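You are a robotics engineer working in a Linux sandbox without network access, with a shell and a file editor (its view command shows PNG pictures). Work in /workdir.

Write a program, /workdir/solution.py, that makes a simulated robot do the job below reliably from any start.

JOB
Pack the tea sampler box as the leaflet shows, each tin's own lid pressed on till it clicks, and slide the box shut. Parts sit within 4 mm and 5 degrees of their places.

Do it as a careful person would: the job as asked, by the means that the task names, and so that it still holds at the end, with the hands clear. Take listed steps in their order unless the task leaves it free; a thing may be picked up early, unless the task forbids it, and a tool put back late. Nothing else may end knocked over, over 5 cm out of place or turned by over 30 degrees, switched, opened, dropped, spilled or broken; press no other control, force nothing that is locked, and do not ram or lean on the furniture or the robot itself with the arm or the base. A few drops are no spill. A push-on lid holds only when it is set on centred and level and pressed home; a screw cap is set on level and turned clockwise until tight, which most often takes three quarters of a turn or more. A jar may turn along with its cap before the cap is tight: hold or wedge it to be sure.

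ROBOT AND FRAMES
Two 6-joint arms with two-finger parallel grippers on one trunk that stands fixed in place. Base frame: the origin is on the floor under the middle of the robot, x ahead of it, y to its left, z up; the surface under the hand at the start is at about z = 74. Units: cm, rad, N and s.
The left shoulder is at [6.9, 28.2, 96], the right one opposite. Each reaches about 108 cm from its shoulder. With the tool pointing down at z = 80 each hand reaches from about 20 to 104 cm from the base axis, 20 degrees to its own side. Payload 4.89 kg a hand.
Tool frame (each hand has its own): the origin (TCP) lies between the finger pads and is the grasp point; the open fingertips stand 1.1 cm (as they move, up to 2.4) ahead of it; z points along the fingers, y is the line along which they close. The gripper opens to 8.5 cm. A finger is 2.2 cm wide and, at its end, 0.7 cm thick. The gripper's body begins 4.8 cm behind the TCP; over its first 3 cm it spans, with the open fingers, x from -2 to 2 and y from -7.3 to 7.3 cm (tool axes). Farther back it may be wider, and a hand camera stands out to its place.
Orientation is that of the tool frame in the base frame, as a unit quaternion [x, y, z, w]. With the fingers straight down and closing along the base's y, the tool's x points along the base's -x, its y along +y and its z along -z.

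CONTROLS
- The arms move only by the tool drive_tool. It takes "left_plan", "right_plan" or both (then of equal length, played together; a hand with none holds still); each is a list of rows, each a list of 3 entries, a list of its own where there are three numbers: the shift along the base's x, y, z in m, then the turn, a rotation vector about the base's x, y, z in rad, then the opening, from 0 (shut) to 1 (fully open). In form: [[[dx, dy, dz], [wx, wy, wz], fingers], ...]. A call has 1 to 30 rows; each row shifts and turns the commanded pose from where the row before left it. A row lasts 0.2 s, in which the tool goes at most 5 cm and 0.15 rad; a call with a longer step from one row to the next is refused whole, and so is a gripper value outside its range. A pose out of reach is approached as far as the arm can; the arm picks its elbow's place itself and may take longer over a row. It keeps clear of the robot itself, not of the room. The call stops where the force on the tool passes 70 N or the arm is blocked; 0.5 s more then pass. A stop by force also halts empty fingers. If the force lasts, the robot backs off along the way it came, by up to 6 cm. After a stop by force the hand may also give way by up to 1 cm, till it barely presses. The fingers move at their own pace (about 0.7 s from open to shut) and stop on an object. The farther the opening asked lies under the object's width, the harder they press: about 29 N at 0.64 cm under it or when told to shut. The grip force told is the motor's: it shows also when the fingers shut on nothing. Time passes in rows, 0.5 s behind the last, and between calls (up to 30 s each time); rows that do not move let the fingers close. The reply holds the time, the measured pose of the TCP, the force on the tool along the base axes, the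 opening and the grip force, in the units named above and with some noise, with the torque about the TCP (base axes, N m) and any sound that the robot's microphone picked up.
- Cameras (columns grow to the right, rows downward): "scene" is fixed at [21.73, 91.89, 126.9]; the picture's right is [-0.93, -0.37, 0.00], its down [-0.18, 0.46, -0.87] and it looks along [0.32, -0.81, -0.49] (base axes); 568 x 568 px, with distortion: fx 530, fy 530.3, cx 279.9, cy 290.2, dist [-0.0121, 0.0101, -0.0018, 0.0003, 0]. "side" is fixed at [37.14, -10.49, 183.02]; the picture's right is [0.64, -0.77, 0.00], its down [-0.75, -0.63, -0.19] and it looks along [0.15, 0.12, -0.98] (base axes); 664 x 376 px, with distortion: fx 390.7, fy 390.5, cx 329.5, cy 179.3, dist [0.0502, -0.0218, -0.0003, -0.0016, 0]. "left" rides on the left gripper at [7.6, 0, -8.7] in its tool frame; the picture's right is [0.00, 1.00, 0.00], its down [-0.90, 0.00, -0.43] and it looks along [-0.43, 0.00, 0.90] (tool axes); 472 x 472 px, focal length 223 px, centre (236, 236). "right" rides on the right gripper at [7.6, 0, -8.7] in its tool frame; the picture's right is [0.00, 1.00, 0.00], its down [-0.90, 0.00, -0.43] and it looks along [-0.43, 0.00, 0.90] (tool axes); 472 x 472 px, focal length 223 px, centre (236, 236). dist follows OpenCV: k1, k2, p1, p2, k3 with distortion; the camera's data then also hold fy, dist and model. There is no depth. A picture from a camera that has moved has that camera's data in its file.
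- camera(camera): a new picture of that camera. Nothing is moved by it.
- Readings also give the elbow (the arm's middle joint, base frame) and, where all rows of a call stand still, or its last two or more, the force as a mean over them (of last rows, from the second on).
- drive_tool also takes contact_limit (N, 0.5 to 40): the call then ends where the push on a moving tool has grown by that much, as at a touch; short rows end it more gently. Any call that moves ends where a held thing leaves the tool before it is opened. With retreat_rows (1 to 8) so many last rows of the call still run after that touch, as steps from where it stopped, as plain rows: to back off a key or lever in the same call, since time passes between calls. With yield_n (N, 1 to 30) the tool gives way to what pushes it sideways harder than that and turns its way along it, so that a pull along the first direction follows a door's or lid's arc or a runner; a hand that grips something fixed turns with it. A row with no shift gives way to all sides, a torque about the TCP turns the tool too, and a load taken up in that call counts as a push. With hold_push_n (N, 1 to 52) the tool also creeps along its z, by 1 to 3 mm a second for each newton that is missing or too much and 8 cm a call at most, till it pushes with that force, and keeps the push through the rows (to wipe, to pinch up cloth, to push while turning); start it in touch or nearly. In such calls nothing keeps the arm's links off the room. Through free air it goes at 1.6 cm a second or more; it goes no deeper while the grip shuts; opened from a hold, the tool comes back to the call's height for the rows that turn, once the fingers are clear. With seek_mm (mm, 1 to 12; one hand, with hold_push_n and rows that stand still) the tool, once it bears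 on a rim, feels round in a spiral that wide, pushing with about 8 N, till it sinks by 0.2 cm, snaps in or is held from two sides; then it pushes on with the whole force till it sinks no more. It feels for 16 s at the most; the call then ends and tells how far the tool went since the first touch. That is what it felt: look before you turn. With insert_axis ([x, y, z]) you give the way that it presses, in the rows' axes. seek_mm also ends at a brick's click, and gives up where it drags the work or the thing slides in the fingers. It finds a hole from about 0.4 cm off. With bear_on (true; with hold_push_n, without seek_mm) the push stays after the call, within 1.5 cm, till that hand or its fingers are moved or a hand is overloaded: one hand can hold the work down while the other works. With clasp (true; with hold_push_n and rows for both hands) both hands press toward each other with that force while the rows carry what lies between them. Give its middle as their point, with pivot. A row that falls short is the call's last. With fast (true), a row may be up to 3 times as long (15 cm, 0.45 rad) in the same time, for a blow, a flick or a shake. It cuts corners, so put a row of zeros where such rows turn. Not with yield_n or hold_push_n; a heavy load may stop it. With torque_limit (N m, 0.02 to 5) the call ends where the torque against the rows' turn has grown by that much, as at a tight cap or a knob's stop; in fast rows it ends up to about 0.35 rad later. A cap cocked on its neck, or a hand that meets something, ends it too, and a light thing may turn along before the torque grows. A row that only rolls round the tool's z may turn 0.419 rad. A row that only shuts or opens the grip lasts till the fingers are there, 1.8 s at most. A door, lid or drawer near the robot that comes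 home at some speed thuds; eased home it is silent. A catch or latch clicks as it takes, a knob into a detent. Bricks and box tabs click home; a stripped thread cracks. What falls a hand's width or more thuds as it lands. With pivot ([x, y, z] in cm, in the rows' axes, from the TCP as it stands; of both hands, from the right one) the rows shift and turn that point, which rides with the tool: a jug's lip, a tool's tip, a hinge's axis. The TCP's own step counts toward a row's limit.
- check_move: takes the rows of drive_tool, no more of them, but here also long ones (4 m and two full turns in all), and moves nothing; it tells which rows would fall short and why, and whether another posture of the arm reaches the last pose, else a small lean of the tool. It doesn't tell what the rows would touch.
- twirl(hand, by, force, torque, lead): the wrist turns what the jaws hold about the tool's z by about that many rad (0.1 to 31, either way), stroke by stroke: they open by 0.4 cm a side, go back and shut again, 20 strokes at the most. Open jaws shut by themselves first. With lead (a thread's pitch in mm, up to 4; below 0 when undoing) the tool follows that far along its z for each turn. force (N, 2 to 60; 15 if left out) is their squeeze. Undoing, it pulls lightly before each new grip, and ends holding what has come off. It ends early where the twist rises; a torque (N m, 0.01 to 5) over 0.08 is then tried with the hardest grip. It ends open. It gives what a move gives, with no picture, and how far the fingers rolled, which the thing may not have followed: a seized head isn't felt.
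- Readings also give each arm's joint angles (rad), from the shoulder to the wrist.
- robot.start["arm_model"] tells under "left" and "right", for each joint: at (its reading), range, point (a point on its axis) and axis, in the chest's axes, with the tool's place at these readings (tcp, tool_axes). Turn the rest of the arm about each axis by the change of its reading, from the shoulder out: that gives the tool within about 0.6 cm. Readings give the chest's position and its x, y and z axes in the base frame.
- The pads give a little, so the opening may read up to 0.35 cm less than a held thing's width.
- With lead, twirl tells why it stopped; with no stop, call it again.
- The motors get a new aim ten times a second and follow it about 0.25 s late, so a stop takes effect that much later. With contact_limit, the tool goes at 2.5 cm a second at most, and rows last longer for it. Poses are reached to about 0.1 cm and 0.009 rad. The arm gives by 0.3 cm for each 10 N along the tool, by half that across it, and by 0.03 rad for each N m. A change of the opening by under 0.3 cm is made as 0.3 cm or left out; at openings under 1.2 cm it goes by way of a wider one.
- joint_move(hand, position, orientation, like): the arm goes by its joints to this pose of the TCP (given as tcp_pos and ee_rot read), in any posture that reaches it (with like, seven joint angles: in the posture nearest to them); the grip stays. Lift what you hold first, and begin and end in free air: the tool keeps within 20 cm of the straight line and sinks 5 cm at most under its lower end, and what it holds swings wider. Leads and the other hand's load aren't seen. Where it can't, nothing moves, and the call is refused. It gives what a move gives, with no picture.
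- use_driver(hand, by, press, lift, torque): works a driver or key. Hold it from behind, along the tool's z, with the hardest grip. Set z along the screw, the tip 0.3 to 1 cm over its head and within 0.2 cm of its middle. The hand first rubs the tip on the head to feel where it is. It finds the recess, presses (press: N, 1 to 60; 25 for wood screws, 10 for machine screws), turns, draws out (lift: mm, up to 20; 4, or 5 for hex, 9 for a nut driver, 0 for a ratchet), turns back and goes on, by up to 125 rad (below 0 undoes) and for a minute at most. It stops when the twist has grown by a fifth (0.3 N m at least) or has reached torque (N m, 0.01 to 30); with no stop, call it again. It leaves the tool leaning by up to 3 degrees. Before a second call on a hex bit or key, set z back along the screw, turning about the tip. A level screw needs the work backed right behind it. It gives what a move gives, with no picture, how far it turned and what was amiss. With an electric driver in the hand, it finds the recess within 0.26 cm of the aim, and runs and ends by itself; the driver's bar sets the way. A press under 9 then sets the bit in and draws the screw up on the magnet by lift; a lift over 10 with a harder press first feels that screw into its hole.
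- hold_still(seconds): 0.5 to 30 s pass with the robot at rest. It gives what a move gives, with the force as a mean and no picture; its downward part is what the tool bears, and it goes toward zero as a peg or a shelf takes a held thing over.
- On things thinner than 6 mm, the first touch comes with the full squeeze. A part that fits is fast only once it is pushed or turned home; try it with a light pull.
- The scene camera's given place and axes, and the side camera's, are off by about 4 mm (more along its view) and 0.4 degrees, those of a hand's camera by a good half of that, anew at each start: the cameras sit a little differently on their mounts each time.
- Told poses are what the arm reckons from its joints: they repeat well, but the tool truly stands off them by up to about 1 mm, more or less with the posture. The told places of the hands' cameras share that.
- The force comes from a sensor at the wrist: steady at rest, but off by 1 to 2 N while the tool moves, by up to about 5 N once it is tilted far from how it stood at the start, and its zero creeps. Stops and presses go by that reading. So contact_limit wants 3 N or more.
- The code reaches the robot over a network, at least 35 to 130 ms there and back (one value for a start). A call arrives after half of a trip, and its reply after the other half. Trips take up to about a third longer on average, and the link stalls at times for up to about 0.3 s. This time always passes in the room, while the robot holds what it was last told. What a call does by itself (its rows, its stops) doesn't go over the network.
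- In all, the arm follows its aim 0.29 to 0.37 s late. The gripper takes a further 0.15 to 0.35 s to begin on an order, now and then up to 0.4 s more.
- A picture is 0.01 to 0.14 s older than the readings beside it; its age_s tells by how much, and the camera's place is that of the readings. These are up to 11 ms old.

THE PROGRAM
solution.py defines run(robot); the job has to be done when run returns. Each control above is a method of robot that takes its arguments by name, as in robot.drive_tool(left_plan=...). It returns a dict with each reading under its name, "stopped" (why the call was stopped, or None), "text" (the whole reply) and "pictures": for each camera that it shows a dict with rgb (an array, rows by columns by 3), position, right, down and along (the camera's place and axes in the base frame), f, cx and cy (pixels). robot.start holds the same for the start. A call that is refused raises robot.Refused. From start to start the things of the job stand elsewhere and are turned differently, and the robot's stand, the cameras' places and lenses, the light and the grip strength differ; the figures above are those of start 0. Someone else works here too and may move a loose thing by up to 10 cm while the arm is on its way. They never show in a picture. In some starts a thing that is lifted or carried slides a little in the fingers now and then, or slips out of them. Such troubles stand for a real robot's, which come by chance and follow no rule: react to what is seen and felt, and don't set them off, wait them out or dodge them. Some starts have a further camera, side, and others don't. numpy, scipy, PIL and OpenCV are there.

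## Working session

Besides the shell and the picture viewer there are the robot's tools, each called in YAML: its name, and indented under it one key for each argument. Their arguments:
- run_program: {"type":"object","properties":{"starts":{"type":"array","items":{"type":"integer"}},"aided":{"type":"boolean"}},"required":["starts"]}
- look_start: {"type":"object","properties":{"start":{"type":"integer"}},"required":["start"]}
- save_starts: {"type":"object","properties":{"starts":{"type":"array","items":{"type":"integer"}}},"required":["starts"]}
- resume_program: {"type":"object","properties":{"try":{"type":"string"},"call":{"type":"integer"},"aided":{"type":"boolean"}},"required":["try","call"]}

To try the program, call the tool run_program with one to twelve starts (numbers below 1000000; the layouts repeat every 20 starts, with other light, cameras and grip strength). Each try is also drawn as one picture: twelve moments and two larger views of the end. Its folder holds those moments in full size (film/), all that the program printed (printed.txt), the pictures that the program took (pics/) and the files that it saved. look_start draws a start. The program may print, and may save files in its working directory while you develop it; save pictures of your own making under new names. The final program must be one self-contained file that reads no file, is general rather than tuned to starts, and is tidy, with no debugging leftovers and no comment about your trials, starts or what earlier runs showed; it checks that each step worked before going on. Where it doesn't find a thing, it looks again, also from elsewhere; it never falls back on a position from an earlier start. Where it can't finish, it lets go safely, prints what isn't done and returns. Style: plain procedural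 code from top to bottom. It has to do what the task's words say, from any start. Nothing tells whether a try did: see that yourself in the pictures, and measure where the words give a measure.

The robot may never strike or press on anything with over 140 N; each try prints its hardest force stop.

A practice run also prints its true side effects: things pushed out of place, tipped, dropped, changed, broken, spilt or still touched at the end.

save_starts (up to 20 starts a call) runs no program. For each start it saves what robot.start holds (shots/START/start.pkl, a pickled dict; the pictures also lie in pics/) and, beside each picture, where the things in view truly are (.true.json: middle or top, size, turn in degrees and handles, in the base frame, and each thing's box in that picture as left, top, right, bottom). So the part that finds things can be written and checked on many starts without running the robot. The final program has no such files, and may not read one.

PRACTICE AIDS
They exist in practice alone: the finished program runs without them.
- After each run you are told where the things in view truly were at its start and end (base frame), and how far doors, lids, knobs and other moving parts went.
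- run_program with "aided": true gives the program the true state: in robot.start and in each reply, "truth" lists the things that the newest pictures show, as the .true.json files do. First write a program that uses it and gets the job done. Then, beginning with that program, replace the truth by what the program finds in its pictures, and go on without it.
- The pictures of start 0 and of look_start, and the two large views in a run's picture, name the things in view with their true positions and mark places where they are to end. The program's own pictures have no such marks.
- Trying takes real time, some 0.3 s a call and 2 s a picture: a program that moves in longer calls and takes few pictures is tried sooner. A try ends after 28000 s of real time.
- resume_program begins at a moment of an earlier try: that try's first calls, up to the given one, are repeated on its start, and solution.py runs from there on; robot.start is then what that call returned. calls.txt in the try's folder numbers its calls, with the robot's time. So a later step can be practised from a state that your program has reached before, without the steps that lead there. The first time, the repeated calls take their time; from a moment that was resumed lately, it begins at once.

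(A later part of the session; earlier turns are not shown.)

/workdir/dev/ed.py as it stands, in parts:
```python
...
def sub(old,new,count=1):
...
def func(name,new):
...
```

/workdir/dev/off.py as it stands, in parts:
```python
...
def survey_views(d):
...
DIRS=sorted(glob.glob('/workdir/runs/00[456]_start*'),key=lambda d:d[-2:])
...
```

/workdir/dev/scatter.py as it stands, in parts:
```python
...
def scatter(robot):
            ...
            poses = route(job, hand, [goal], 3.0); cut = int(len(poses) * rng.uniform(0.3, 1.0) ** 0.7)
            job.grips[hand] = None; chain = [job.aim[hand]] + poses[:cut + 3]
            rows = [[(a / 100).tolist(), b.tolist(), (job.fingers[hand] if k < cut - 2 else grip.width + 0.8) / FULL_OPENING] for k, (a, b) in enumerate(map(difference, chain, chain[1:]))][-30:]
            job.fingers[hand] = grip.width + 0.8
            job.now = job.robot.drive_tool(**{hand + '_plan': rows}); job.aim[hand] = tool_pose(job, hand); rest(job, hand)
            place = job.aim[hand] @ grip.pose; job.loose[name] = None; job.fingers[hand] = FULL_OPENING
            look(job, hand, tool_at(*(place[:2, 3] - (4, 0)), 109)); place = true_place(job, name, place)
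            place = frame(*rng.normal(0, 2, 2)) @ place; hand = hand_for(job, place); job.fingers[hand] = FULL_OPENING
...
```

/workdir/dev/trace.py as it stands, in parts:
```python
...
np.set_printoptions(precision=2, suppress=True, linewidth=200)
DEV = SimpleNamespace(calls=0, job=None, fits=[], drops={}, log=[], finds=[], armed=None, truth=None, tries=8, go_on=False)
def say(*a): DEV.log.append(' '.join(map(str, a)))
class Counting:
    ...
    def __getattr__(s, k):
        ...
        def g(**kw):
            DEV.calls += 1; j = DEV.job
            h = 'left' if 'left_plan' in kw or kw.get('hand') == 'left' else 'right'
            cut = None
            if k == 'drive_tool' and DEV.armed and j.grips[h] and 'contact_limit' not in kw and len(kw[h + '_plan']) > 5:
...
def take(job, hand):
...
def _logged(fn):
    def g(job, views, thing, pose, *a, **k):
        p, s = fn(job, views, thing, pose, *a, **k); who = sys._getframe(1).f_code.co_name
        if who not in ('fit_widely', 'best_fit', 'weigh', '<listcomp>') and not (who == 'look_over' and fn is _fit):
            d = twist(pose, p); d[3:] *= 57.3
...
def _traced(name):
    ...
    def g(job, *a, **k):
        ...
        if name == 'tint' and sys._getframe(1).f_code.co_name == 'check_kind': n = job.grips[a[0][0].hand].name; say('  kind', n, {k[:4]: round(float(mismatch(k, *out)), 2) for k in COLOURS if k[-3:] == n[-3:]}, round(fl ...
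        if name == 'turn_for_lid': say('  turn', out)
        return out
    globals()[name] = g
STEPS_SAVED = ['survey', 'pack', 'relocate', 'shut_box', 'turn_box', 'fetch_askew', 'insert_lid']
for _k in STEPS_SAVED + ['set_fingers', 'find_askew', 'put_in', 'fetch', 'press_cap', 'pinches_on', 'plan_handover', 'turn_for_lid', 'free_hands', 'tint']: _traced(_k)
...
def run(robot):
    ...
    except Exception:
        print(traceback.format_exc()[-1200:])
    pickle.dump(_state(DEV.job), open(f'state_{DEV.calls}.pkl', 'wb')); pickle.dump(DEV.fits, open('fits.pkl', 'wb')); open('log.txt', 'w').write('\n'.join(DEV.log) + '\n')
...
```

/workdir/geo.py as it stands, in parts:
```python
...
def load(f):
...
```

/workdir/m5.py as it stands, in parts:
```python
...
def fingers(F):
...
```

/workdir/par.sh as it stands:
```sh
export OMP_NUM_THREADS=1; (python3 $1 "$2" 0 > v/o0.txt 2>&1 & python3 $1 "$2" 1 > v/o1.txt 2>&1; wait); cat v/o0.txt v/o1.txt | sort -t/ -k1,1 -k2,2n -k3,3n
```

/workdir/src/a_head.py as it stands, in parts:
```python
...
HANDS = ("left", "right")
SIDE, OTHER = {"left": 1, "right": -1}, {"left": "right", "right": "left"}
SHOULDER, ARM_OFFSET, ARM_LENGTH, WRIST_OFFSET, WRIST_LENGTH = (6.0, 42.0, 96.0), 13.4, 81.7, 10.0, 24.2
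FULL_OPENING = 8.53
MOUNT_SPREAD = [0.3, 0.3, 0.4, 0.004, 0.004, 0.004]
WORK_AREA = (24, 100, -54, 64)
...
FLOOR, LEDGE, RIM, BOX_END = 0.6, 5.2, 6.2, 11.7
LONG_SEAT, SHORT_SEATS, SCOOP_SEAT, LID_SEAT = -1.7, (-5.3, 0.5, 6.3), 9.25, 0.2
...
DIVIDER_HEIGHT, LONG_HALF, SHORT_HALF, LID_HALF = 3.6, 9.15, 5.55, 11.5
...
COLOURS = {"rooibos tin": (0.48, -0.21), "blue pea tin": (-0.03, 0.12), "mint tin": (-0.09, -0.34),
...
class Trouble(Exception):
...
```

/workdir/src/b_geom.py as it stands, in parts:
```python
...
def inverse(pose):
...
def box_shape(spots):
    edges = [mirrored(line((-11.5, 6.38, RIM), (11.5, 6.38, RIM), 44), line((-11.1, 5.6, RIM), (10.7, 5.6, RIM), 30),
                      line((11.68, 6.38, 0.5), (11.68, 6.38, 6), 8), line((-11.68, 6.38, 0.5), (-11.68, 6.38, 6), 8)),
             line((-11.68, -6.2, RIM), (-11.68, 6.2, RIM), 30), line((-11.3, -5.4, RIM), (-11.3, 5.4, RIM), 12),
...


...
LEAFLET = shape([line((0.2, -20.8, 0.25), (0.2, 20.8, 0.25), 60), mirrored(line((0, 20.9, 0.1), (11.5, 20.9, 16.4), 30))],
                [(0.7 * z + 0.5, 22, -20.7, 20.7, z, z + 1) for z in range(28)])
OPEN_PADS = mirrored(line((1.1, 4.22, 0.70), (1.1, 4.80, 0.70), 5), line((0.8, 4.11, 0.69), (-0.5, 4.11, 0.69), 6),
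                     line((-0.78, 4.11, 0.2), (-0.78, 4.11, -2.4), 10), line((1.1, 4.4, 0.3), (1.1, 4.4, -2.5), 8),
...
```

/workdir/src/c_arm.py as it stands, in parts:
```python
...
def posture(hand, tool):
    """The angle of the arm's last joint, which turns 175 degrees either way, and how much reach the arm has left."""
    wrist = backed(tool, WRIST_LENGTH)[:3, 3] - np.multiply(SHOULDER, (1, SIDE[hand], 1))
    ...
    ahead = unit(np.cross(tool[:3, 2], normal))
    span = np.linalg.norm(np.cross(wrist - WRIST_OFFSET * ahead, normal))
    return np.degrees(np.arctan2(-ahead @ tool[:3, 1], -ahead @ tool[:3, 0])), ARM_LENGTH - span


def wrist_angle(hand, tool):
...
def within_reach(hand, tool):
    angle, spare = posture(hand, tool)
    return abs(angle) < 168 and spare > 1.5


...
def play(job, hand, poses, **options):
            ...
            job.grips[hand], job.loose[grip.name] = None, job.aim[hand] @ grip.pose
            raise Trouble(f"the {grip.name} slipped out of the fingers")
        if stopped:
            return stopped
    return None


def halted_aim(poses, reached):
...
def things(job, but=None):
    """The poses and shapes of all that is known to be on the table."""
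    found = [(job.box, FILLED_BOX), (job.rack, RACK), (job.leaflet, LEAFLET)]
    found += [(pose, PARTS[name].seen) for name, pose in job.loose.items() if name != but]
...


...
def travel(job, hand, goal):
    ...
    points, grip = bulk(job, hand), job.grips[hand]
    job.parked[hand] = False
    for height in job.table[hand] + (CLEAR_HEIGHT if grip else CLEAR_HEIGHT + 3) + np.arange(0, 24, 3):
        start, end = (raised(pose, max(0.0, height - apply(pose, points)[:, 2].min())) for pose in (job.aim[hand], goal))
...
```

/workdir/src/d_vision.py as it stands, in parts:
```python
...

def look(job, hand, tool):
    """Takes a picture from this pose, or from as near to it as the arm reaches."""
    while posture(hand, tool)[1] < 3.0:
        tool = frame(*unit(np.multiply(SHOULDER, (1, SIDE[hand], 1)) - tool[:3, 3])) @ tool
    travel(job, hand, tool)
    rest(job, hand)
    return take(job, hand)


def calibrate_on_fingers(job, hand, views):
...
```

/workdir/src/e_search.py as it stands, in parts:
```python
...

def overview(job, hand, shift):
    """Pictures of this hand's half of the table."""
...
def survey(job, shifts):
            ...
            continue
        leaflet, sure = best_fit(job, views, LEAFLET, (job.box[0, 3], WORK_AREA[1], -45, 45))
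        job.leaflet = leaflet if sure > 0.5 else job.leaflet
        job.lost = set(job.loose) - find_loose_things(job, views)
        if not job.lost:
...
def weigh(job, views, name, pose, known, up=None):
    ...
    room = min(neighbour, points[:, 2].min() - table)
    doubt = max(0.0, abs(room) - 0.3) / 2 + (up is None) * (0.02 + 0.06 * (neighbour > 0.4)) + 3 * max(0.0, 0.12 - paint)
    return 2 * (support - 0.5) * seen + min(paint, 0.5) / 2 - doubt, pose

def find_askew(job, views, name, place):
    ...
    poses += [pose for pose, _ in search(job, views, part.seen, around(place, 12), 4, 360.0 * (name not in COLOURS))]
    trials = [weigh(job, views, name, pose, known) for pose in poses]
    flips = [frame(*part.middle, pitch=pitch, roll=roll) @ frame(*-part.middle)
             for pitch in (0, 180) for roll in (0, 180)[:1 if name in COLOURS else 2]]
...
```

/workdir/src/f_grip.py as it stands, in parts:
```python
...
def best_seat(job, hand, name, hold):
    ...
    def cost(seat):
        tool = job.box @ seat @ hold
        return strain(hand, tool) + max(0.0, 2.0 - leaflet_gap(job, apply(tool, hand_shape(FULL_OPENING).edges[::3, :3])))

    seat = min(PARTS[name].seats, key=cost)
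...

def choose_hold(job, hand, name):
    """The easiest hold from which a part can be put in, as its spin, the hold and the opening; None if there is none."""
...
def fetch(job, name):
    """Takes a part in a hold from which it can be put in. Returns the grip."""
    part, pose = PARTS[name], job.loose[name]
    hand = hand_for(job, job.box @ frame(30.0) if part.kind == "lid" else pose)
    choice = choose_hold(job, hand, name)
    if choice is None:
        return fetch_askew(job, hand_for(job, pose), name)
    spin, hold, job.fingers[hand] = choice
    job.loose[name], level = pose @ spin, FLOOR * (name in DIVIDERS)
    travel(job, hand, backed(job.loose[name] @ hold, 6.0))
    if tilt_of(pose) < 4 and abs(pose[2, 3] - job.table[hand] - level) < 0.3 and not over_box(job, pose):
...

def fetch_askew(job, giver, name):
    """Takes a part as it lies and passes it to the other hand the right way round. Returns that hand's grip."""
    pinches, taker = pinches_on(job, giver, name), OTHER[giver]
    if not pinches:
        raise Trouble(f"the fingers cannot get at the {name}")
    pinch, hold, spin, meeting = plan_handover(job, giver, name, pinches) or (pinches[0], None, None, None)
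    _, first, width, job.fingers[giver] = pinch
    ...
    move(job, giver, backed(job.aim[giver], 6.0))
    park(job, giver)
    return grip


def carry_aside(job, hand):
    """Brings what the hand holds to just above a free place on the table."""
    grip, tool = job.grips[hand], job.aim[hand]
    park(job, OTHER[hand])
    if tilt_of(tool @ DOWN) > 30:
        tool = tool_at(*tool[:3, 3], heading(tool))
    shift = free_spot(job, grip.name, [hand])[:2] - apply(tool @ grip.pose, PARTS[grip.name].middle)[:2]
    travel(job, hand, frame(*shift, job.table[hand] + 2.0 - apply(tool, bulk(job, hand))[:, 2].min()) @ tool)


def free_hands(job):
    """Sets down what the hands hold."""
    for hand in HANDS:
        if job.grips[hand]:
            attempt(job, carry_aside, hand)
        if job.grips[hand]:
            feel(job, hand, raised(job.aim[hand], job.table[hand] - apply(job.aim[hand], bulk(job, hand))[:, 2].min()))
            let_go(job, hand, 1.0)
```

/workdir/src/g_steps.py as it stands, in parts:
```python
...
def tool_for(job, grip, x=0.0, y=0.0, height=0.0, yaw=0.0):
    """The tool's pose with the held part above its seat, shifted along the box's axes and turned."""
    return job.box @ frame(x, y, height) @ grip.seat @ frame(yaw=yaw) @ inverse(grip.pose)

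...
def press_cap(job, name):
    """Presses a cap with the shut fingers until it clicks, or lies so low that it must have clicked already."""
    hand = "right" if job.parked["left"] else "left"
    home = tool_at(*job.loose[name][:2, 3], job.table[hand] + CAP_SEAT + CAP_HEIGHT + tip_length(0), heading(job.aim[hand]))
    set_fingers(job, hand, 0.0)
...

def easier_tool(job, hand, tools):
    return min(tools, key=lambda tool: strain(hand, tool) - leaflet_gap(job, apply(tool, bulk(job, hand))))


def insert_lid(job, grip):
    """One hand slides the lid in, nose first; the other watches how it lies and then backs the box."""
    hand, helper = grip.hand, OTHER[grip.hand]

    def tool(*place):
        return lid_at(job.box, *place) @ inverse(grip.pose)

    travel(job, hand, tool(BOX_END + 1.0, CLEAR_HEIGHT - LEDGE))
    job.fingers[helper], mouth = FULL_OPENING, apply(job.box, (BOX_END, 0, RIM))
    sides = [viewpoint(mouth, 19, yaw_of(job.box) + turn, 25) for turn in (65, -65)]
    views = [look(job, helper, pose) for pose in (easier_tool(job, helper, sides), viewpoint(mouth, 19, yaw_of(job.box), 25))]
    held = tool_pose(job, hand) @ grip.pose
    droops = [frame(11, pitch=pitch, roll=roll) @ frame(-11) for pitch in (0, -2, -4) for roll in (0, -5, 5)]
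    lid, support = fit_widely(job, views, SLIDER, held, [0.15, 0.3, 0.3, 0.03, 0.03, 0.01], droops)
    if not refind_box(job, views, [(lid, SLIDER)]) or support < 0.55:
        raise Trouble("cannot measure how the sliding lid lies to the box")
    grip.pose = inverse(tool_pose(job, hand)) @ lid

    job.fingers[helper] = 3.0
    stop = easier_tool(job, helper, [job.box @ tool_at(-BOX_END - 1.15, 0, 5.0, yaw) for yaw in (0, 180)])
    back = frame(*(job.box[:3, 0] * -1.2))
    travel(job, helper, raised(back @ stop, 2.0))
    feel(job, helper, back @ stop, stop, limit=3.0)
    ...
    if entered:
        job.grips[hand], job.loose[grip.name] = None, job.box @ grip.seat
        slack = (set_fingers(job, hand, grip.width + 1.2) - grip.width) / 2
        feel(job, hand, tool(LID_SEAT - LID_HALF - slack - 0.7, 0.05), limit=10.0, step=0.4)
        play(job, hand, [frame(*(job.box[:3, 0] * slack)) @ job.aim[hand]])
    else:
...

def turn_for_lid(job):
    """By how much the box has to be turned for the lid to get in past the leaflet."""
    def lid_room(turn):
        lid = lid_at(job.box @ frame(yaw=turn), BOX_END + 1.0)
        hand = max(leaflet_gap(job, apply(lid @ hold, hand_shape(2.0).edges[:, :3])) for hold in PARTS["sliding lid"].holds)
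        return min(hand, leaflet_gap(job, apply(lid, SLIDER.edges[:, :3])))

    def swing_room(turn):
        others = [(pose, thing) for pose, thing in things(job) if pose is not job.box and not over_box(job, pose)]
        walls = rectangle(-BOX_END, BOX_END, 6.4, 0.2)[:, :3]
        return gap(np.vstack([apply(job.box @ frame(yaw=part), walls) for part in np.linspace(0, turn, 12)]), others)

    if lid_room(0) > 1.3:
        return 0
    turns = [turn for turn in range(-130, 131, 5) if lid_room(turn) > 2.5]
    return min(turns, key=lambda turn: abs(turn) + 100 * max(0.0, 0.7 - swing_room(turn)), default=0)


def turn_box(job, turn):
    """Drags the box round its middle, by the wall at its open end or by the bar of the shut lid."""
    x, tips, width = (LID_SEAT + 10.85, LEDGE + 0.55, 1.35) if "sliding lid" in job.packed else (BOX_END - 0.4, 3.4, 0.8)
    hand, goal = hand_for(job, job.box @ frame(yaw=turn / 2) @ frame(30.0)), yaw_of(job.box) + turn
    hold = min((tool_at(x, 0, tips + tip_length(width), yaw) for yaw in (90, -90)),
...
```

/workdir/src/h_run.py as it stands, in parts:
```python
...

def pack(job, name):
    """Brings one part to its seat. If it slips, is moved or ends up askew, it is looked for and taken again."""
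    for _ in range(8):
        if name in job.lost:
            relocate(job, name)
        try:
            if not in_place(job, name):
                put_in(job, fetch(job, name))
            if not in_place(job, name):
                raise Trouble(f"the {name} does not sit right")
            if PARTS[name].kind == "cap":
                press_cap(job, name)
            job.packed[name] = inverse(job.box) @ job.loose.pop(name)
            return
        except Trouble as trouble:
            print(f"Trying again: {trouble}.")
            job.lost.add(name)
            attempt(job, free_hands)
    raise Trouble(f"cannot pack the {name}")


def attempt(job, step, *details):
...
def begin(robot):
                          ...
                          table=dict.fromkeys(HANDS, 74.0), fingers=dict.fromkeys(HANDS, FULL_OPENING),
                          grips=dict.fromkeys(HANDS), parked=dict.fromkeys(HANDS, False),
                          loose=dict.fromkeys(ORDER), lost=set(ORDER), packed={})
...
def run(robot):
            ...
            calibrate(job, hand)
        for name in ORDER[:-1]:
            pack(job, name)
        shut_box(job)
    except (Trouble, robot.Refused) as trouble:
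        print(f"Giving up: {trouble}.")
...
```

View /workdir/v/a.png

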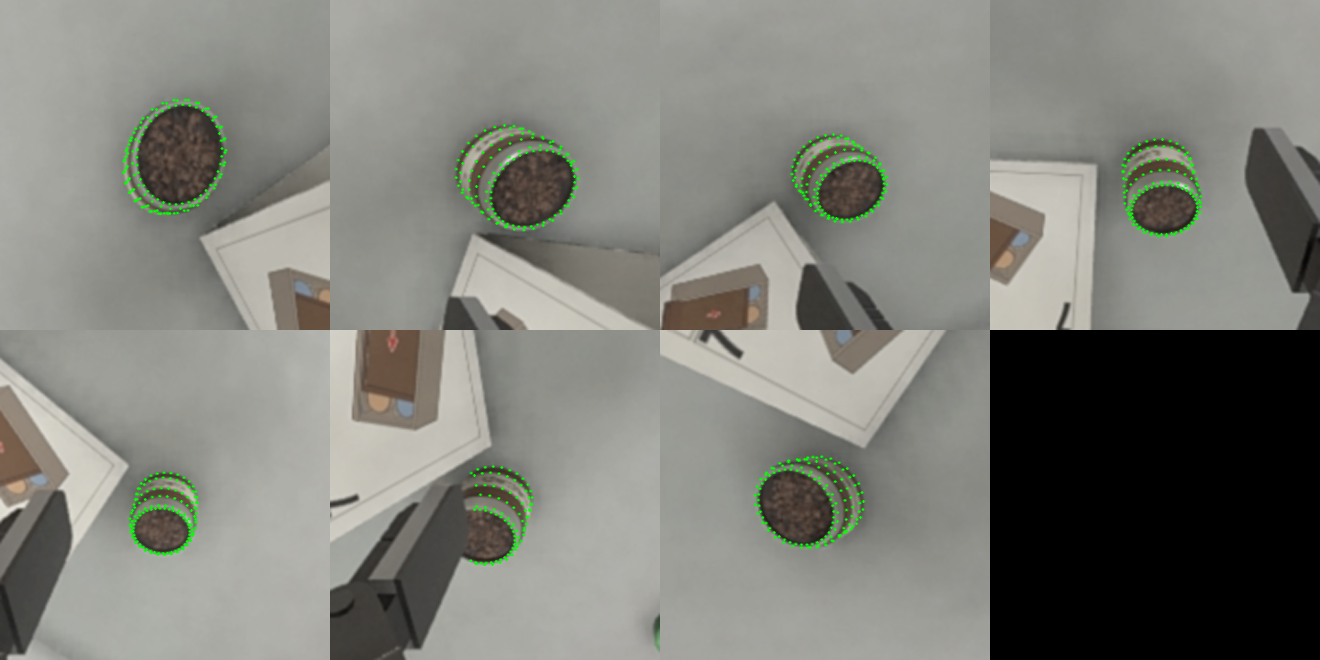

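```bash
cd /workdir; cat > /tmp/e.py <<'EOF'
exec(open('dev/ed.py').read())
# ---- shapes
sub('''line((11.68, 6.38, 0.5), (11.68, 6.38, 6), 8), line((-11.68, 6.38, 0.5), (-11.68, 6.38, 6), 8)),''',
'''line((11.68, 6.38, 0.5), (11.68, 6.38, 6), 8), line((-11.68, 6.38, 0.5), (-11.68, 6.38, 6), 8),
                      line((11.68, 6.1, RIM), (11.68, 6.3, RIM), 6)),''')
sub('''                [(0.7 * z + 0.5, 22, -20.7, 20.7, z, z + 1) for z in range(28)])
''','''                [(12, 22, -20, 20, 0, 1)])
LEAFLET_ROOM = shape([LEAFLET.edges], [(0.7 * z - margin, 22, -20.9 - margin, 20.9 + margin, z, z + 1)
                                       for z, margin in enumerate(np.minimum(0.2 * np.arange(28), 0.6))])
''')
sub("(job.leaflet, LEAFLET)","(job.leaflet, LEAFLET_ROOM)",2)
# ---- reach
sub('''    span = np.linalg.norm(np.cross(wrist - WRIST_OFFSET * ahead, normal))
    return np.degrees(np.arctan2(-ahead @ tool[:3, 1], -ahead @ tool[:3, 0])), ARM_LENGTH - span
''','''    span = np.linalg.norm(np.cross(wrist - WRIST_OFFSET * ahead, normal))
    spare = min(ARM_LENGTH - span, 4 * (span - LEAST_SPAN), 4 * (np.hypot(*wrist[:2]) - LEAST_RADIUS))
    return np.degrees(np.arctan2(-ahead @ tool[:3, 1], -ahead @ tool[:3, 0])), spare
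''')
sub('''and how much reach the arm has left."""''','''and its leeway between too far and too near."""''')
sub('''FULL_OPENING = 8.53''','''LEAST_SPAN, LEAST_RADIUS, FULL_OPENING = 16.0, 21.0, 8.53''')
sub('''            raise Trouble(f"the {grip.name} slipped out of the fingers")
        if stopped:
''','''            raise Trouble(f"the {grip.name} slipped out of the fingers")
        if "left the tool" in str(stopped):
            ahead = first + int(np.argmin([np.linalg.norm(twist(job.aim[hand], pose)) for pose in chain[1:]]))
            return play(job, hand, route(job, hand, [poses[ahead]], 1.5) + poses[ahead + 1:], **options)
        if stopped:
''')
func('gap','''
def gaps(points, others, enough=3.0):
    """Each point's distance, up to enough, from the things; below zero inside one."""
    least = np.full(len(points), enough)
    for pose, thing in others:
        low, high = thing.blocks[:, 0::2], thing.blocks[:, 1::2]
        local = (points - pose[:3, 3]) @ pose[:3, :3]
        near = ((local > low.min(0) - enough) & (local < high.max(0) + enough)).all(1)
        outside = np.maximum(low - local[near, None], local[near, None] - high)
        distances = np.linalg.norm(np.maximum(outside, 0), axis=2) + np.minimum(outside.max(2), 0)
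        least[near] = np.minimum(least[near], distances.min(1))
    return least


def gap(points, others, enough=3.0):
    return gaps(points, others, enough).min()
''')
sub('''    job.parked[hand] = False
''','')
func('park','''
def park(job, hand, busy=np.eye(4)):
    """Takes a hand out of the way; further ahead if the other one will be busy near its usual place."""
    usual, further = (tool_at(x, SIDE[hand] * y, job.table[hand] + 32.0) for x, y in ((36, 48), (70, 54)))
    goal = usual if apart(usual, busy) > 30 else further
    if apart(job.aim[hand], goal) > 1:
        travel(job, hand, goal)
''')
func('hand_for','''
def take_on(job, hand, place):
    """Gives the work at a place to this hand."""
    park(job, OTHER[hand], place)
    job.worker = hand
    return hand


def hand_cost(job, hand, place):
    """Favours the hand on that side of the table and the one that is at work already."""
    return max(0.0, -SIDE[hand] * place[1, 3] - 6) / 12 + 0.4 * (hand != job.worker)


def hand_for(job, place):
    return take_on(job, "left" if place[1, 3] > 0 else "right", place)
''')
func('look','''
def look(job, hand, tool):
    """Takes a picture from this pose, or from as near to it as the arm reaches."""
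    towards_ease = unit(np.array([50, SIDE[hand] * 30, tool[2, 3]]) - tool[:3, 3])
    tools = [frame(*(distance * towards_ease)) @ tool for distance in range(30)]
    attempt(job, travel, hand, next((tool for tool in tools if posture(hand, tool)[1] > 3.0), tool))
    rest(job, hand)
    return take(job, hand)
''')
# ---- search
sub('''    doubt = max(0.0, abs(room) - 0.3) / 2 + (up is None) * (0.02 + 0.06 * (neighbour > 0.4)) + 3 * max(0.0, 0.12 - paint)
''','''    sunk = np.mean(gaps(0.7 * points + 0.3 * points[-1], known) < 0.05)
    doubt = max(0.0, abs(room) - 0.3) / 2 + (up is None) * (0.02 + 0.06 * (neighbour > 0.4))
    doubt += 3 * max(0.0, 0.12 - paint) + max(0.0, sunk - 0.3)
''')
sub('''    trials = [weigh(job, views, name, pose, known) for pose in poses]
''','''    poses += [job.box @ part.seats[0]] * over_box(job, place)
    trials = [weigh(job, views, name, pose, known) for pose in poses]
''')
# ---- picking up
sub('''        return strain(hand, tool) + max(0.0, 2.0 - leaflet_gap(job, apply(tool, hand_shape(FULL_OPENING).edges[::3, :3])))
''','''        room = leaflet_gap(job, apply(tool, hand_shape(FULL_OPENING).edges[::3, :3]))
        return strain(hand, tool) + max(0.0, 1.5 - room) + 100 * (not within_reach(hand, tool))
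''')
func('choose_hold','''
def choose_hold(job, name):
    """The easiest way to take a part so that it can be put in: the hand, the part's spin, the hold and the opening."""
    part, choices = PARTS[name], []
    place = job.box @ frame(30.0) if part.kind == "lid" else job.loose[name]
    for hand, hold in product(HANDS, part.holds):
        cost = best_seat(job, hand, name, hold)[1] + hand_cost(job, hand, place)
        for spin in part.spins if cost < 100 else ():
            ease = ease_of(job, hand, name, job.loose[name] @ frame(yaw=spin) @ hold, part.width)
            if ease:
                choices.append((ease[0] - cost, hand, frame(yaw=spin), hold, ease[1]))
    return max(choices, key=itemgetter(0))[1:] if choices else None
''')
sub('''    part, pose = PARTS[name], job.loose[name]
    hand = hand_for(job, job.box @ frame(30.0) if part.kind == "lid" else pose)
    choice = choose_hold(job, hand, name)
    if choice is None:
        return fetch_askew(job, hand_for(job, pose), name)
    spin, hold, job.fingers[hand] = choice
    job.loose[name], level = pose @ spin, FLOOR * (name in DIVIDERS)
''','''    part, pose, choice = PARTS[name], job.loose[name], choose_hold(job, name)
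    if choice is None:
        return fetch_askew(job, name)
    hand, spin, hold, wide = choice
    take_on(job, hand, pose)
    job.loose[name], job.fingers[hand], level = pose @ spin, wide, FLOOR * (name in DIVIDERS)
''')
sub('''def fetch_askew(job, giver, name):
    """Takes a part as it lies and passes it to the other hand the right way round. Returns that hand's grip."""
    pinches, taker = pinches_on(job, giver, name), OTHER[giver]
    if not pinches:
        raise Trouble(f"the fingers cannot get at the {name}")
''','''def fetch_askew(job, name):
    """Takes a part as it lies and passes it to the other hand the right way round. Returns that hand's grip."""
    ways = {hand: pinches for hand in HANDS if (pinches := pinches_on(job, hand, name))}
    if not ways:
        raise Trouble(f"the fingers cannot get at the {name}")
    giver = take_on(job, max(ways, key=lambda hand: ways[hand][0][0] - hand_cost(job, hand, job.loose[name])), job.loose[name])
    pinches, taker = ways[giver], OTHER[giver]
''')
sub('''    park(job, giver)
    return grip''','''    take_on(job, taker, meeting)
    return grip''')
# ---- checks
func('look_over','''
def easier_tool(job, hand, tools):
    return min(tools, key=lambda tool: strain(hand, tool) - leaflet_gap(job, apply(tool, bulk(job, hand))))


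def look_over(job, hand, name):
    """Measures the part that was just put in, from two sides, and the open tins."""
    part, yaw = PARTS[name], heading(job.aim[hand])
    point = np.r_[apply(job.loose[name], part.middle)[:2], job.table[hand] + 4.5]
    tools = [viewpoint(point, 19 + 4 * (part.kind == "lid"), yaw + turn, 18) for turn in (0, 80, -80)]
    views = [look(job, hand, tool) for tool in (tools[0], easier_tool(job, hand, tools[1:]))]
    refind_box(job, views, [(job.loose[name], part.seen)])
    seat = min(part.seats, key=lambda seat: abs(twist(job.box @ seat, job.loose[name])[5]))
    covers, along = [(job.box, FILLED_BOX)], 0.3 * (name not in DIVIDERS)
    spread = [along, 0.3, 0.1, 0.01, 0.01, 0.03 * (name not in COLOURS)]
    offsets = [frame(along), frame(-along), frame(y=0.4), frame(y=-0.4), frame(z=0.5)]
    pose, support = fit_widely(job, views, part.seen, job.box @ seat, spread, offsets, covers)
    if support < 0.55:
        raise Trouble(f"the {name} is not seen in its place")
    job.loose[name] = pose
    for tin in job.packed:
        if tin.endswith("tin") and tin[:-3] + "cap" not in (name, *job.packed):
            pose, support = fit(job, views, TIN, job.box @ job.packed[tin], [0.3, 0.3, 0, 0, 0, 0], covers=covers)
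            if support > 0.85 and sum(len(edges_in_sight(job, view, TIN, pose, covers)) for view in views) > 50:
                job.packed[tin] = inverse(job.box) @ pose
''')
s=open('src/g_steps.py').read(); old='''def easier_tool(job, hand, tools):
    return min(tools, key=lambda tool: strain(hand, tool) - leaflet_gap(job, apply(tool, bulk(job, hand))))


'''
i=s.rindex(old); open('src/g_steps.py','w').write(s[:i]+s[i+len(old):])
sub('''    hand = "right" if job.parked["left"] else "left"
''','''    hand = job.worker
''')
sub('''        job.grips[hand], job.loose[grip.name] = None, job.box @ grip.seat
        slack = (set_fingers(job, hand, grip.width + 1.2) - grip.width) / 2
        feel(job, hand, tool(LID_SEAT - LID_HALF - slack - 0.7, 0.05), limit=10.0, step=0.4)
''','''        job.grips[hand] = None
        slack = (set_fingers(job, hand, grip.width + 1.2) - grip.width) / 2
        short = feel(job, hand, tool(LID_SEAT - LID_HALF - slack - 0.9, 0.05), limit=10.0, step=0.4) - 0.9
        job.loose[grip.name] = job.box @ frame(short) @ grip.seat
        job.box = job.box @ frame(min(short, 0.0))
''')
func('turn_for_lid','''
def turn_for_lid(job):
    """By how much the box has to be turned for a hand to bring the lid to it past the leaflet."""
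    def lid_room(turn):
        lid = lid_at(job.box @ frame(yaw=turn), BOX_END + 1.0)
        tools = [lid @ hold for hand, hold in product(HANDS, PARTS["sliding lid"].holds) if within_reach(hand, lid @ hold)]
        rooms = [leaflet_gap(job, apply(tool, hand_shape(2.0).edges[:, :3])) for tool in tools if tool[0, 3] > WORK_AREA[0] + 4]
        return min(max(rooms, default=0.0), leaflet_gap(job, apply(lid, SLIDER.edges[:, :3])))

    def swing_room(turn):
        others = [(pose, thing) for pose, thing in things(job) if pose is not job.box and not over_box(job, pose)]
        walls = rectangle(-BOX_END, BOX_END, 6.4, 0.2)[:, :3]
        return gap(np.vstack([apply(job.box @ frame(yaw=part), walls) for part in np.linspace(0, turn, 12)]), others)

    if lid_room(0) > 0.6:
        return 0
    turns = [turn for turn in range(-130, 131, 5) if lid_room(turn) > 2.5]
    return min(turns, key=lambda turn: abs(turn) + 100 * max(0.0, 0.7 - swing_room(turn)), default=0)
''')
func('turn_box','''
def make_room_for_lid(job):
    """Where the lid could not get in, drags the box round its middle by the wall at its open end."""
    for _ in range(4):
        turn = turn_for_lid(job)
        if not turn:
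            return
        hand, parts = hand_for(job, job.box @ frame(yaw=turn / 2) @ frame(30.0)), np.linspace(0, turn, abs(turn) // 2 + 2)
        hold = min((tool_at(BOX_END - 0.4, 0, 3.4 + tip_length(0.8), yaw) for yaw in (90, -90)),
                   key=lambda hold: max(strain(hand, job.box @ frame(yaw=part) @ hold) for part in parts))
        job.fingers[hand] = 2.0
        travel(job, hand, raised(job.box @ hold, 3.0))
        if feel(job, hand, job.box @ hold) < 0.5 and set_fingers(job, hand, 0.0) > 0.4:
            play(job, hand, [job.box @ frame(yaw=part) @ hold for part in parts], contact_limit=25.0)
            job.box = job.box @ frame(yaw=wrap(heading(job.aim[hand]) - heading(job.box @ hold)))
        let_go(job, hand, 1.2)
        views = [look(job, hand, viewpoint(apply(job.box, (0, 0, RIM)), height, heading(job.aim[hand]))) for height in (20, 30)]
        if not (find_box(job, views, around(job.box, 12)) and refind_box(job, views)):
            raise Trouble("the box is not where it was")
''')
func('shut_box','')
sub('''        for name in ORDER[:-1]:
            pack(job, name)
        shut_box(job)
''','''        for name in ORDER:
            if name in (ORDER[0], ORDER[-1]):
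                make_room_for_lid(job)
            pack(job, name)
''')
sub('''grips=dict.fromkeys(HANDS), parked=dict.fromkeys(HANDS, False),''','''grips=dict.fromkeys(HANDS), worker=HANDS[1],''')
func('pack','''
def pack(job, name):
    """Brings one part to its seat. If it slips, is moved or ends up askew, it is looked for and taken again."""
    for _ in range(10):
        if name in job.lost:
            relocate(job, name)
        try:
            if not in_place(job, name):
                put_in(job, fetch(job, name))
            if in_place(job, name):
                if PARTS[name].kind == "cap":
                    press_cap(job, name)
                job.packed[name] = inverse(job.box) @ job.loose.pop(name)
                return
            print(f"Trying again: the {name} does not sit right.")
        except Trouble as trouble:
            print(f"Trying again: {trouble}.")
            job.lost.add(name)
            attempt(job, free_hands)
    raise Trouble(f"cannot pack the {name}")
''')
EOF
python3 /tmp/e.py; grep -n "parked" src/*.py; sed -i "s/'shut_box', 'turn_box'/'make_room_for_lid'/" dev/trace.py; cat t8.py | head -30
```

```text
exec(open('dev/off.py').read())
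import time
for d in DIRS[int(sys.argv[1])::2]:
    t0=time.time()
    job,V,T=survey_views(d)
    job.grey={h:table_colour(job,[v for v in V if v.hand==h]) for h in HANDS}
    job.box,sb=best_fit(job,V,EMPTY_BOX,WORK_AREA)
    lf,sl=best_fit(job,V,LEAFLET,(job.box[0,3],100,-45,45))
    job.loose=dict.fromkeys(ORDER)
    rk,sr=best_fit(job,V,rack_shape(DIVIDERS),WORK_AREA)
    ss=[round(best_fit(job,V,s,WORK_AREA)[1],2) for s in (SCOOP,SLIDER)]
    find_loose_things(job,V)
    err=[]
    for t in T:
        n=t['name'].replace('caddy ','')
        if n.endswith(' lid') and n!='sliding lid': n=n[:-3]+'cap'
        if n in job.loose: err.append((99 if job.loose[n] is None else round(apart(job.loose[n],tpose(t)),2),n))
    print(d[-2:],round(sb,2),'leaflet',round(sl,2),'rack',round(sr,2),ss,max(err),len(err),[n for n,p in job.loose.items() if p is None],round(time.time()-t0),flush=True)
```

```bash
cd /workdir; cat > t25.py <<'EOF'
exec(open('dev/off.py').read())
for d in DIRS[int(sys.argv[1])::2]:
    job,V,T=survey_views(d)
    job.grey={h:table_colour(job,[v for v in V if v.hand==h]) for h in HANDS}
    job.box,sb=best_fit(job,V,EMPTY_BOX,WORK_AREA)
    job.leaflet,sl=best_fit(job,V,LEAFLET,(job.box[0,3],100,-45,45))
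    job.loose=dict.fromkeys(ORDER); find_loose_things(job,V); job.worker='right'
    pickle.dump(vars(job)|{'robot':None},open(f'v/job_{d[-2:]}.pkl','wb'))
EOF
bash par.sh t25.py; cat > t26.py <<'EOF'
exec(open('dev/off.py').read())
import time
for f in sorted(glob.glob('v/job_*.pkl')):
    job=SimpleNamespace(**pickle.load(open(f,'rb'))); t=time.time()
    turn=turn_for_lid(job); b0=job.box; job.box=job.box@frame(yaw=turn)
    others=[(p,th) for p,th in things(job) if p is not job.box]; walls=rectangle(-BOX_END,BOX_END,6.4,.2)[:,:3]
    sw=gap(np.vstack([apply(b0@frame(yaw=a),walls) for a in np.linspace(0,turn,12)]),others)
    out=''
    for n in ORDER:
        c=choose_hold(job,n); out+=(c[0][0] if c else '?')
        if c: job.worker=c[0]
        else: out+=str(job.loose[n][:2,3].round())
        job.packed[n]=PARTS[n].seats[0]; del job.loose[n]
    print(f[6:8],b0[:2,3].round(),round(yaw_of(b0)),'leaf',job.leaflet[:2,3].round(),'turn',turn,'swing',round(sw,1),out,round(time.time()-t,1))
EOF
python3 t26.py
```

```text
                  ~~~^^^^^^^^^^^^^
                  ~~~^^^^^^^^^^^^^
    for d in DIRS[int(sys.argv[1])::2]:
    for d in DIRS[int(sys.argv[1])::2]:
  File "/workdir/t25.py", line 2, in <module>
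  File "/workdir/t25.py", line 2, in <module>
Traceback (most recent call last):
Traceback (most recent call last):
ValueError: invalid literal for int() with base 10: ''
ValueError: invalid literal for int() with base 10: ''
```

```bash
cd /workdir; cat par.sh; (python3 t25.py 0 & python3 t25.py 1; wait); python3 t26.py
```

```text
export OMP_NUM_THREADS=1; (python3 $1 "$2" 0 > v/o0.txt 2>&1 & python3 $1 "$2" 1 > v/o1.txt 2>&1; wait); cat v/o0.txt v/o1.txt | sort -t/ -k1,1 -k2,2n -k3,3n
20 [63.  7.] -89 leaf [82.  2.] turn 0 swing 3.0 rrrrllllllllllllrr 2.1
21 [ 73. -10.] -14 leaf [ 88. -15.] turn -60 swing 0.7 rrrrllllrlllllrrrr 2.3
22 [62. -3.] -91 leaf [ 80. -15.] turn 0 swing 2.6 rrrrllllllllllllrr 2.3
23 [ 56. -10.] -88 leaf [76. -6.] turn 0 swing 3.0 rrrrllllllllllllrr 2.3
24 [64. -4.] 84 leaf [ 82. -17.] turn 0 swing 3.0 rrrrllllrlllllllrl 2.2
25 [66. -8.] -89 leaf [85. -9.] turn 0 swing 2.4 rrrrllllllllllllrr 2.0
26 [77.  5.] -91 leaf [89. -3.] turn 0 swing 3.0 rrrrllllllllllllrr 1.7
27 [57.  0.] -73 leaf [70. -7.] turn -5 swing 3.0 rrrrlllllllrrlllrr 2.2
28 [ 62. -11.] 72 leaf [ 76. -11.] turn 0 swing 3.0 rrrrllllllllllllrl 2.3
29 [73.  7.] -93 leaf [ 91. -10.] turn 0 swing 3.0 rrrrllllllllllllrr 1.7
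30 [62.  3.] 88 leaf [81.  2.] turn 0 swing 3.0 rrrrllllllllllllrl 2.0
31 [62. -7.] -88 leaf [ 77. -22.] turn 0 swing 2.7 rrrrrlllllllllll?[ 66. -27.]r 2.4
32 [61.  2.] -81 leaf [ 77. -20.] turn 0 swing 3.0 rrrrllllllllllllrr 2.1
33 [70.  5.] -92 leaf [90.  1.] turn 0 swing 2.2 rrrrllllllllllllrr 1.7
34 [ 61. -11.] -85 leaf [ 78. -17.] turn 0 swing 2.4 rrrrrlllllllllllrr 1.9
35 [ 65. -12.] -86 leaf [87. -8.] turn -45 swing -0.2 rrrr?[78. 14.]lll?[70. 12.]?[80. -0.]llllllrr 2.1
36 [60.  4.] -90 leaf [74. -3.] turn 0 swing 3.0 rrrrllllllllllllrr 1.8
37 [61.  6.] -89 leaf [72.  0.] turn 0 swing 2.7 rrrrllllllllll?[30. 50.]rrr 1.8
38 [57. -6.] 91 leaf [ 76. -17.] turn 0 swing 2.4 rrrrllllllllllllrl 2.4
39 [67.  0.] -83 leaf [ 80. -11.] turn 0 swing 3.0 rrrrllllllllllllrr 1.8
```

```bash
cd /workdir; cat > t27.py <<'EOF'
exec(open('dev/off.py').read())
for f in sorted(glob.glob('v/job_*.pkl')):
    job=SimpleNamespace(**pickle.load(open(f,'rb'))); print(f[6:8],job.leaflet[:2,3].round(1),round(yaw_of(job.leaflet),1),end='; ')
print()
for k in (15,11):
    job,V,T=survey_views(DIRS[k]); job.box,sb=best_fit(job,V,EMPTY_BOX,WORK_AREA)
    for p,s in search(job,V,LEAFLET,(job.box[0,3],100,-45,45),4):
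        q,sup=fit(job,V,LEAFLET,p,[.5,.5,0,0,0,.05]); print(k,p[:2,3],round(yaw_of(p)),round(float(s),2),round(sup,2))
job=SimpleNamespace(**pickle.load(open('v/job_31.pkl','rb'))); print(job.loose['scoop'][:3,3],yaw_of(job.loose['scoop']))
EOF
python3 t27.py
```

```text
20 [82.5  2.1] -2.9; 21 [ 88.  -14.5] 1.0; 22 [ 80.1 -15.2] 0.7; 23 [76.1 -6.3] 2.1; 24 [ 81.8 -17.3] -4.0; 25 [85.1 -8.5] 0.5; 26 [89.3 -3.5] 3.7; 27 [70.5 -7. ] -1.4; 28 [ 76.3 -11. ] 1.5; 29 [ 90.7 -10.3] 6.6; 30 [81.2  1.6] 3.3; 31 [ 77.  -22.4] -2.1; 32 [ 77.1 -20.1] 1.2; 33 [90.3  1.3] -1.8; 34 [ 78.5 -16.7] -12.3; 35 [86.7 -7.7] 178.1; 36 [73.5 -3.5] -7.1; 37 [71.7  0.2] 4.2; 38 [ 76.  -16.5] 0.7; 39 [ 80.3 -10.7] 8.2; 
15 [86.583 -8.   ] 179 0.73 0.71
15 [86.583 -5.5  ] -2 0.73 0.68
15 [ 86.083 -10.5  ] -2 0.72 0.67
15 [ 99.583 -32.   ] 79 0.48 0.42
11 [ 76.868 -22.5  ] -2 0.81 0.83
11 [ 77.368 -22.   ] 179 0.77 0.68
11 [ 77.368 -16.   ] -2 0.68 0.63
11 [ 79.368 -45.   ] -125 0.35 0.23
[ 65.906 -26.624  74.   ] 10.529255994615752
```

```bash
cd /workdir; cat > /tmp/e.py <<'EOF'
exec(open('dev/ed.py').read())
sub("abs(angle) < 168","abs(angle) < 171.5")
sub('''        leaflet, sure = best_fit(job, views, LEAFLET, (job.box[0, 3], WORK_AREA[1], -45, 45))
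        job.leaflet = leaflet if sure > 0.5 else job.leaflet
''','''        if job.leaflet is None:
            find_leaflet(job, views)
''')
sub('''def overview(job''','''def find_leaflet(job, views):
    """It leans back behind the box. Its foot is found first, then its sides."""
    foot, sure = best_fit(job, views, LEAFLET, (job.box[0, 3], WORK_AREA[1], -45, 45))
    if sure > 0.5:
        foot = foot @ frame(yaw=180.0 * (foot[0, 0] < 0))
        job.leaflet = fit_widely(job, views, LEAFLET, foot, [0.5, 0.5, 0, 0, 0, 0.02], [frame(y=y) for y in range(-7, 8)])[0]


def overview(job''')
func('fetch_askew','''
def fetch_askew(job, name):
    """Takes a part as it lies. If it is turned over, it is passed to the other hand the right way round, and that
    hand's grip is returned; else it is set down where it can be taken better."""
    pose = job.loose[name]
    ways = {hand: pinches for hand in HANDS if (pinches := pinches_on(job, hand, name))}
    if not ways:
        raise Trouble(f"the fingers cannot get at the {name}")
    giver = take_on(job, max(ways, key=lambda hand: ways[hand][0][0] - hand_cost(job, hand, pose)), pose)
    taker, plan = OTHER[giver], tilt_of(pose) > 10 and plan_handover(job, giver, name, ways[giver])
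    _, first, width, job.fingers[giver] = plan[0] if plan else ways[giver][0]
    travel(job, giver, backed(pose @ first, 6.0))
    given = grasp(job, giver, name, first, width)
    feel(job, giver, backed(job.aim[giver], 1.5), limit=10.0)
    if not plan:
        free_hands(job)
        return None
    _, hold, spin, meeting = plan
    park(job, taker)
    travel(job, giver, meeting @ inverse(given.pose))
    job.loose[name], job.fingers[taker] = tool_pose(job, giver) @ given.pose @ spin, PARTS[name].width + 1.8
    travel(job, taker, backed(job.loose[name] @ hold, 8.0))
    grip = grasp(job, taker, name, hold, PARTS[name].width)
    grip.seat, job.grips[giver] = best_seat(job, taker, name, hold)[0], None
    let_go(job, giver, 1.0)
    move(job, giver, backed(job.aim[giver], 6.0))
    take_on(job, taker, meeting)
    return grip
''')
func('carry_aside','''
def carry_aside(job, hand):
    """Brings what the hand holds to just above a free place on the table, turned so that it is easy to take again."""
    grip, tool = job.grips[hand], job.aim[hand]
    if tilt_of(tool @ DOWN) > 52:
        tool = tool_at(*tool[:3, 3], heading(tool))
    middle = apply(tool @ grip.pose, PARTS[grip.name].middle)
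    place = frame(*free_spot(job, grip.name, HANDS)[:2], job.table[hand] - apply(tool, bulk(job, hand))[:, 2].min())

    def cost(goal):
        job.loose[grip.name] = goal @ grip.pose
        return strain(hand, goal) + (choose_hold(job, grip.name) is None)

    goal = min((place @ frame(*-middle[:2] * 0, yaw=yaw) @ frame(*-middle[:2]) @ tool for yaw in range(0, 360, 45)), key=cost)
    del job.loose[grip.name]
    travel(job, take_on(job, hand, place), raised(goal, 2.0))
'''.replace("frame(*-middle[:2] * 0, yaw=yaw)","frame(yaw=yaw)"))
func('pack','''
def pack(job, name):
    """Brings one part to its seat. If it slips, is moved or ends up askew, it is looked for and taken again."""
    for _ in range(12):
        if name in job.lost:
            relocate(job, name)
        try:
            if in_place(job, name):
                if PARTS[name].kind == "cap":
                    press_cap(job, name)
                job.packed[name] = inverse(job.box) @ job.loose.pop(name)
                return
            if grip := fetch(job, name):
                put_in(job, grip)
        except Trouble as trouble:
            print(f"Trying again: {trouble}.")
            job.lost.add(name)
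            attempt(job, free_hands)
    raise Trouble(f"cannot pack the {name}")
''')
EOF
python3 /tmp/e.py
sed -i 's/job.leaflet,sl=best_fit.*/find_leaflet(job,V)/' t25.py; (python3 t25.py 0 & python3 t25.py 1; wait); python3 t27.py | head -1;  python3 t26.py | grep "?\|turn [^0]"
python3 - <<'EOF'
s=open('/workdir/dev/trace.py').read()
s=s.replace("if name == 'turn_for_lid': say('  turn', out)","if name == 'turn_for_lid' and out: say('  turn', out)")
open('/workdir/dev/trace.py','w').write(s)
EOF
./build.sh dev
```

```text
20 [82.5  3.2] -2.9; 21 [ 88.  -14.5] 1.0; 22 [ 80.1 -15.2] 0.7; 23 [76.1 -6.3] 2.1; 24 [ 81.8 -17.1] -4.0; 25 [85.1 -8.5] 0.5; 26 [89.3 -3.5] 3.7; 27 [70.5 -7. ] -1.4; 28 [ 76.2 -11.6] 0.8; 29 [ 90.7 -10.3] 6.6; 30 [81.2  1.6] 3.3; 31 [ 77.  -22.3] -2.1; 32 [ 77.1 -20.2] 1.1; 33 [90.3  1.3] -1.8; 34 [ 78.5 -16.7] -12.3; 35 [86.3 -8.2] -2.0; 36 [73.4 -4.2] -7.1; 37 [71.6  1.3] 4.1; 38 [ 76.  -16.5] 0.7; 39 [ 80.3 -11. ] 8.3; 
21 [ 73. -10.] -14 leaf [ 88. -15.] turn -60 swing 0.7 rrrrllllrlllllrrrr 2.3
27 [57.  0.] -73 leaf [70. -7.] turn -5 swing 3.0 rrrrlllllllrrlllrr 2.2
37 [61.  6.] -89 leaf [72.  1.] turn 0 swing 2.7 rrrrllllllllll?[30. 50.]rrr 1.6
```

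```bash
cd /workdir; python3 - <<'EOF'
s=open('/workdir/dev/trace.py').read()
s=s.replace("            DEV.calls += 1; j = DEV.job\n","            DEV.calls += 1; j = DEV.job\n            if DEV.calls > DEV.most: raise RuntimeError('too many calls')\n").replace("go_on=False)","go_on=False, most=1400)")
s=s.replace("print(traceback.format_exc()[-1200:])","e = traceback.format_exc(); print(e[-40:] if 'too many calls' in e else e[-900:])")
open('/workdir/dev/trace.py','w').write(s)
EOF
./build.sh dev
```

```text
(no output)
```

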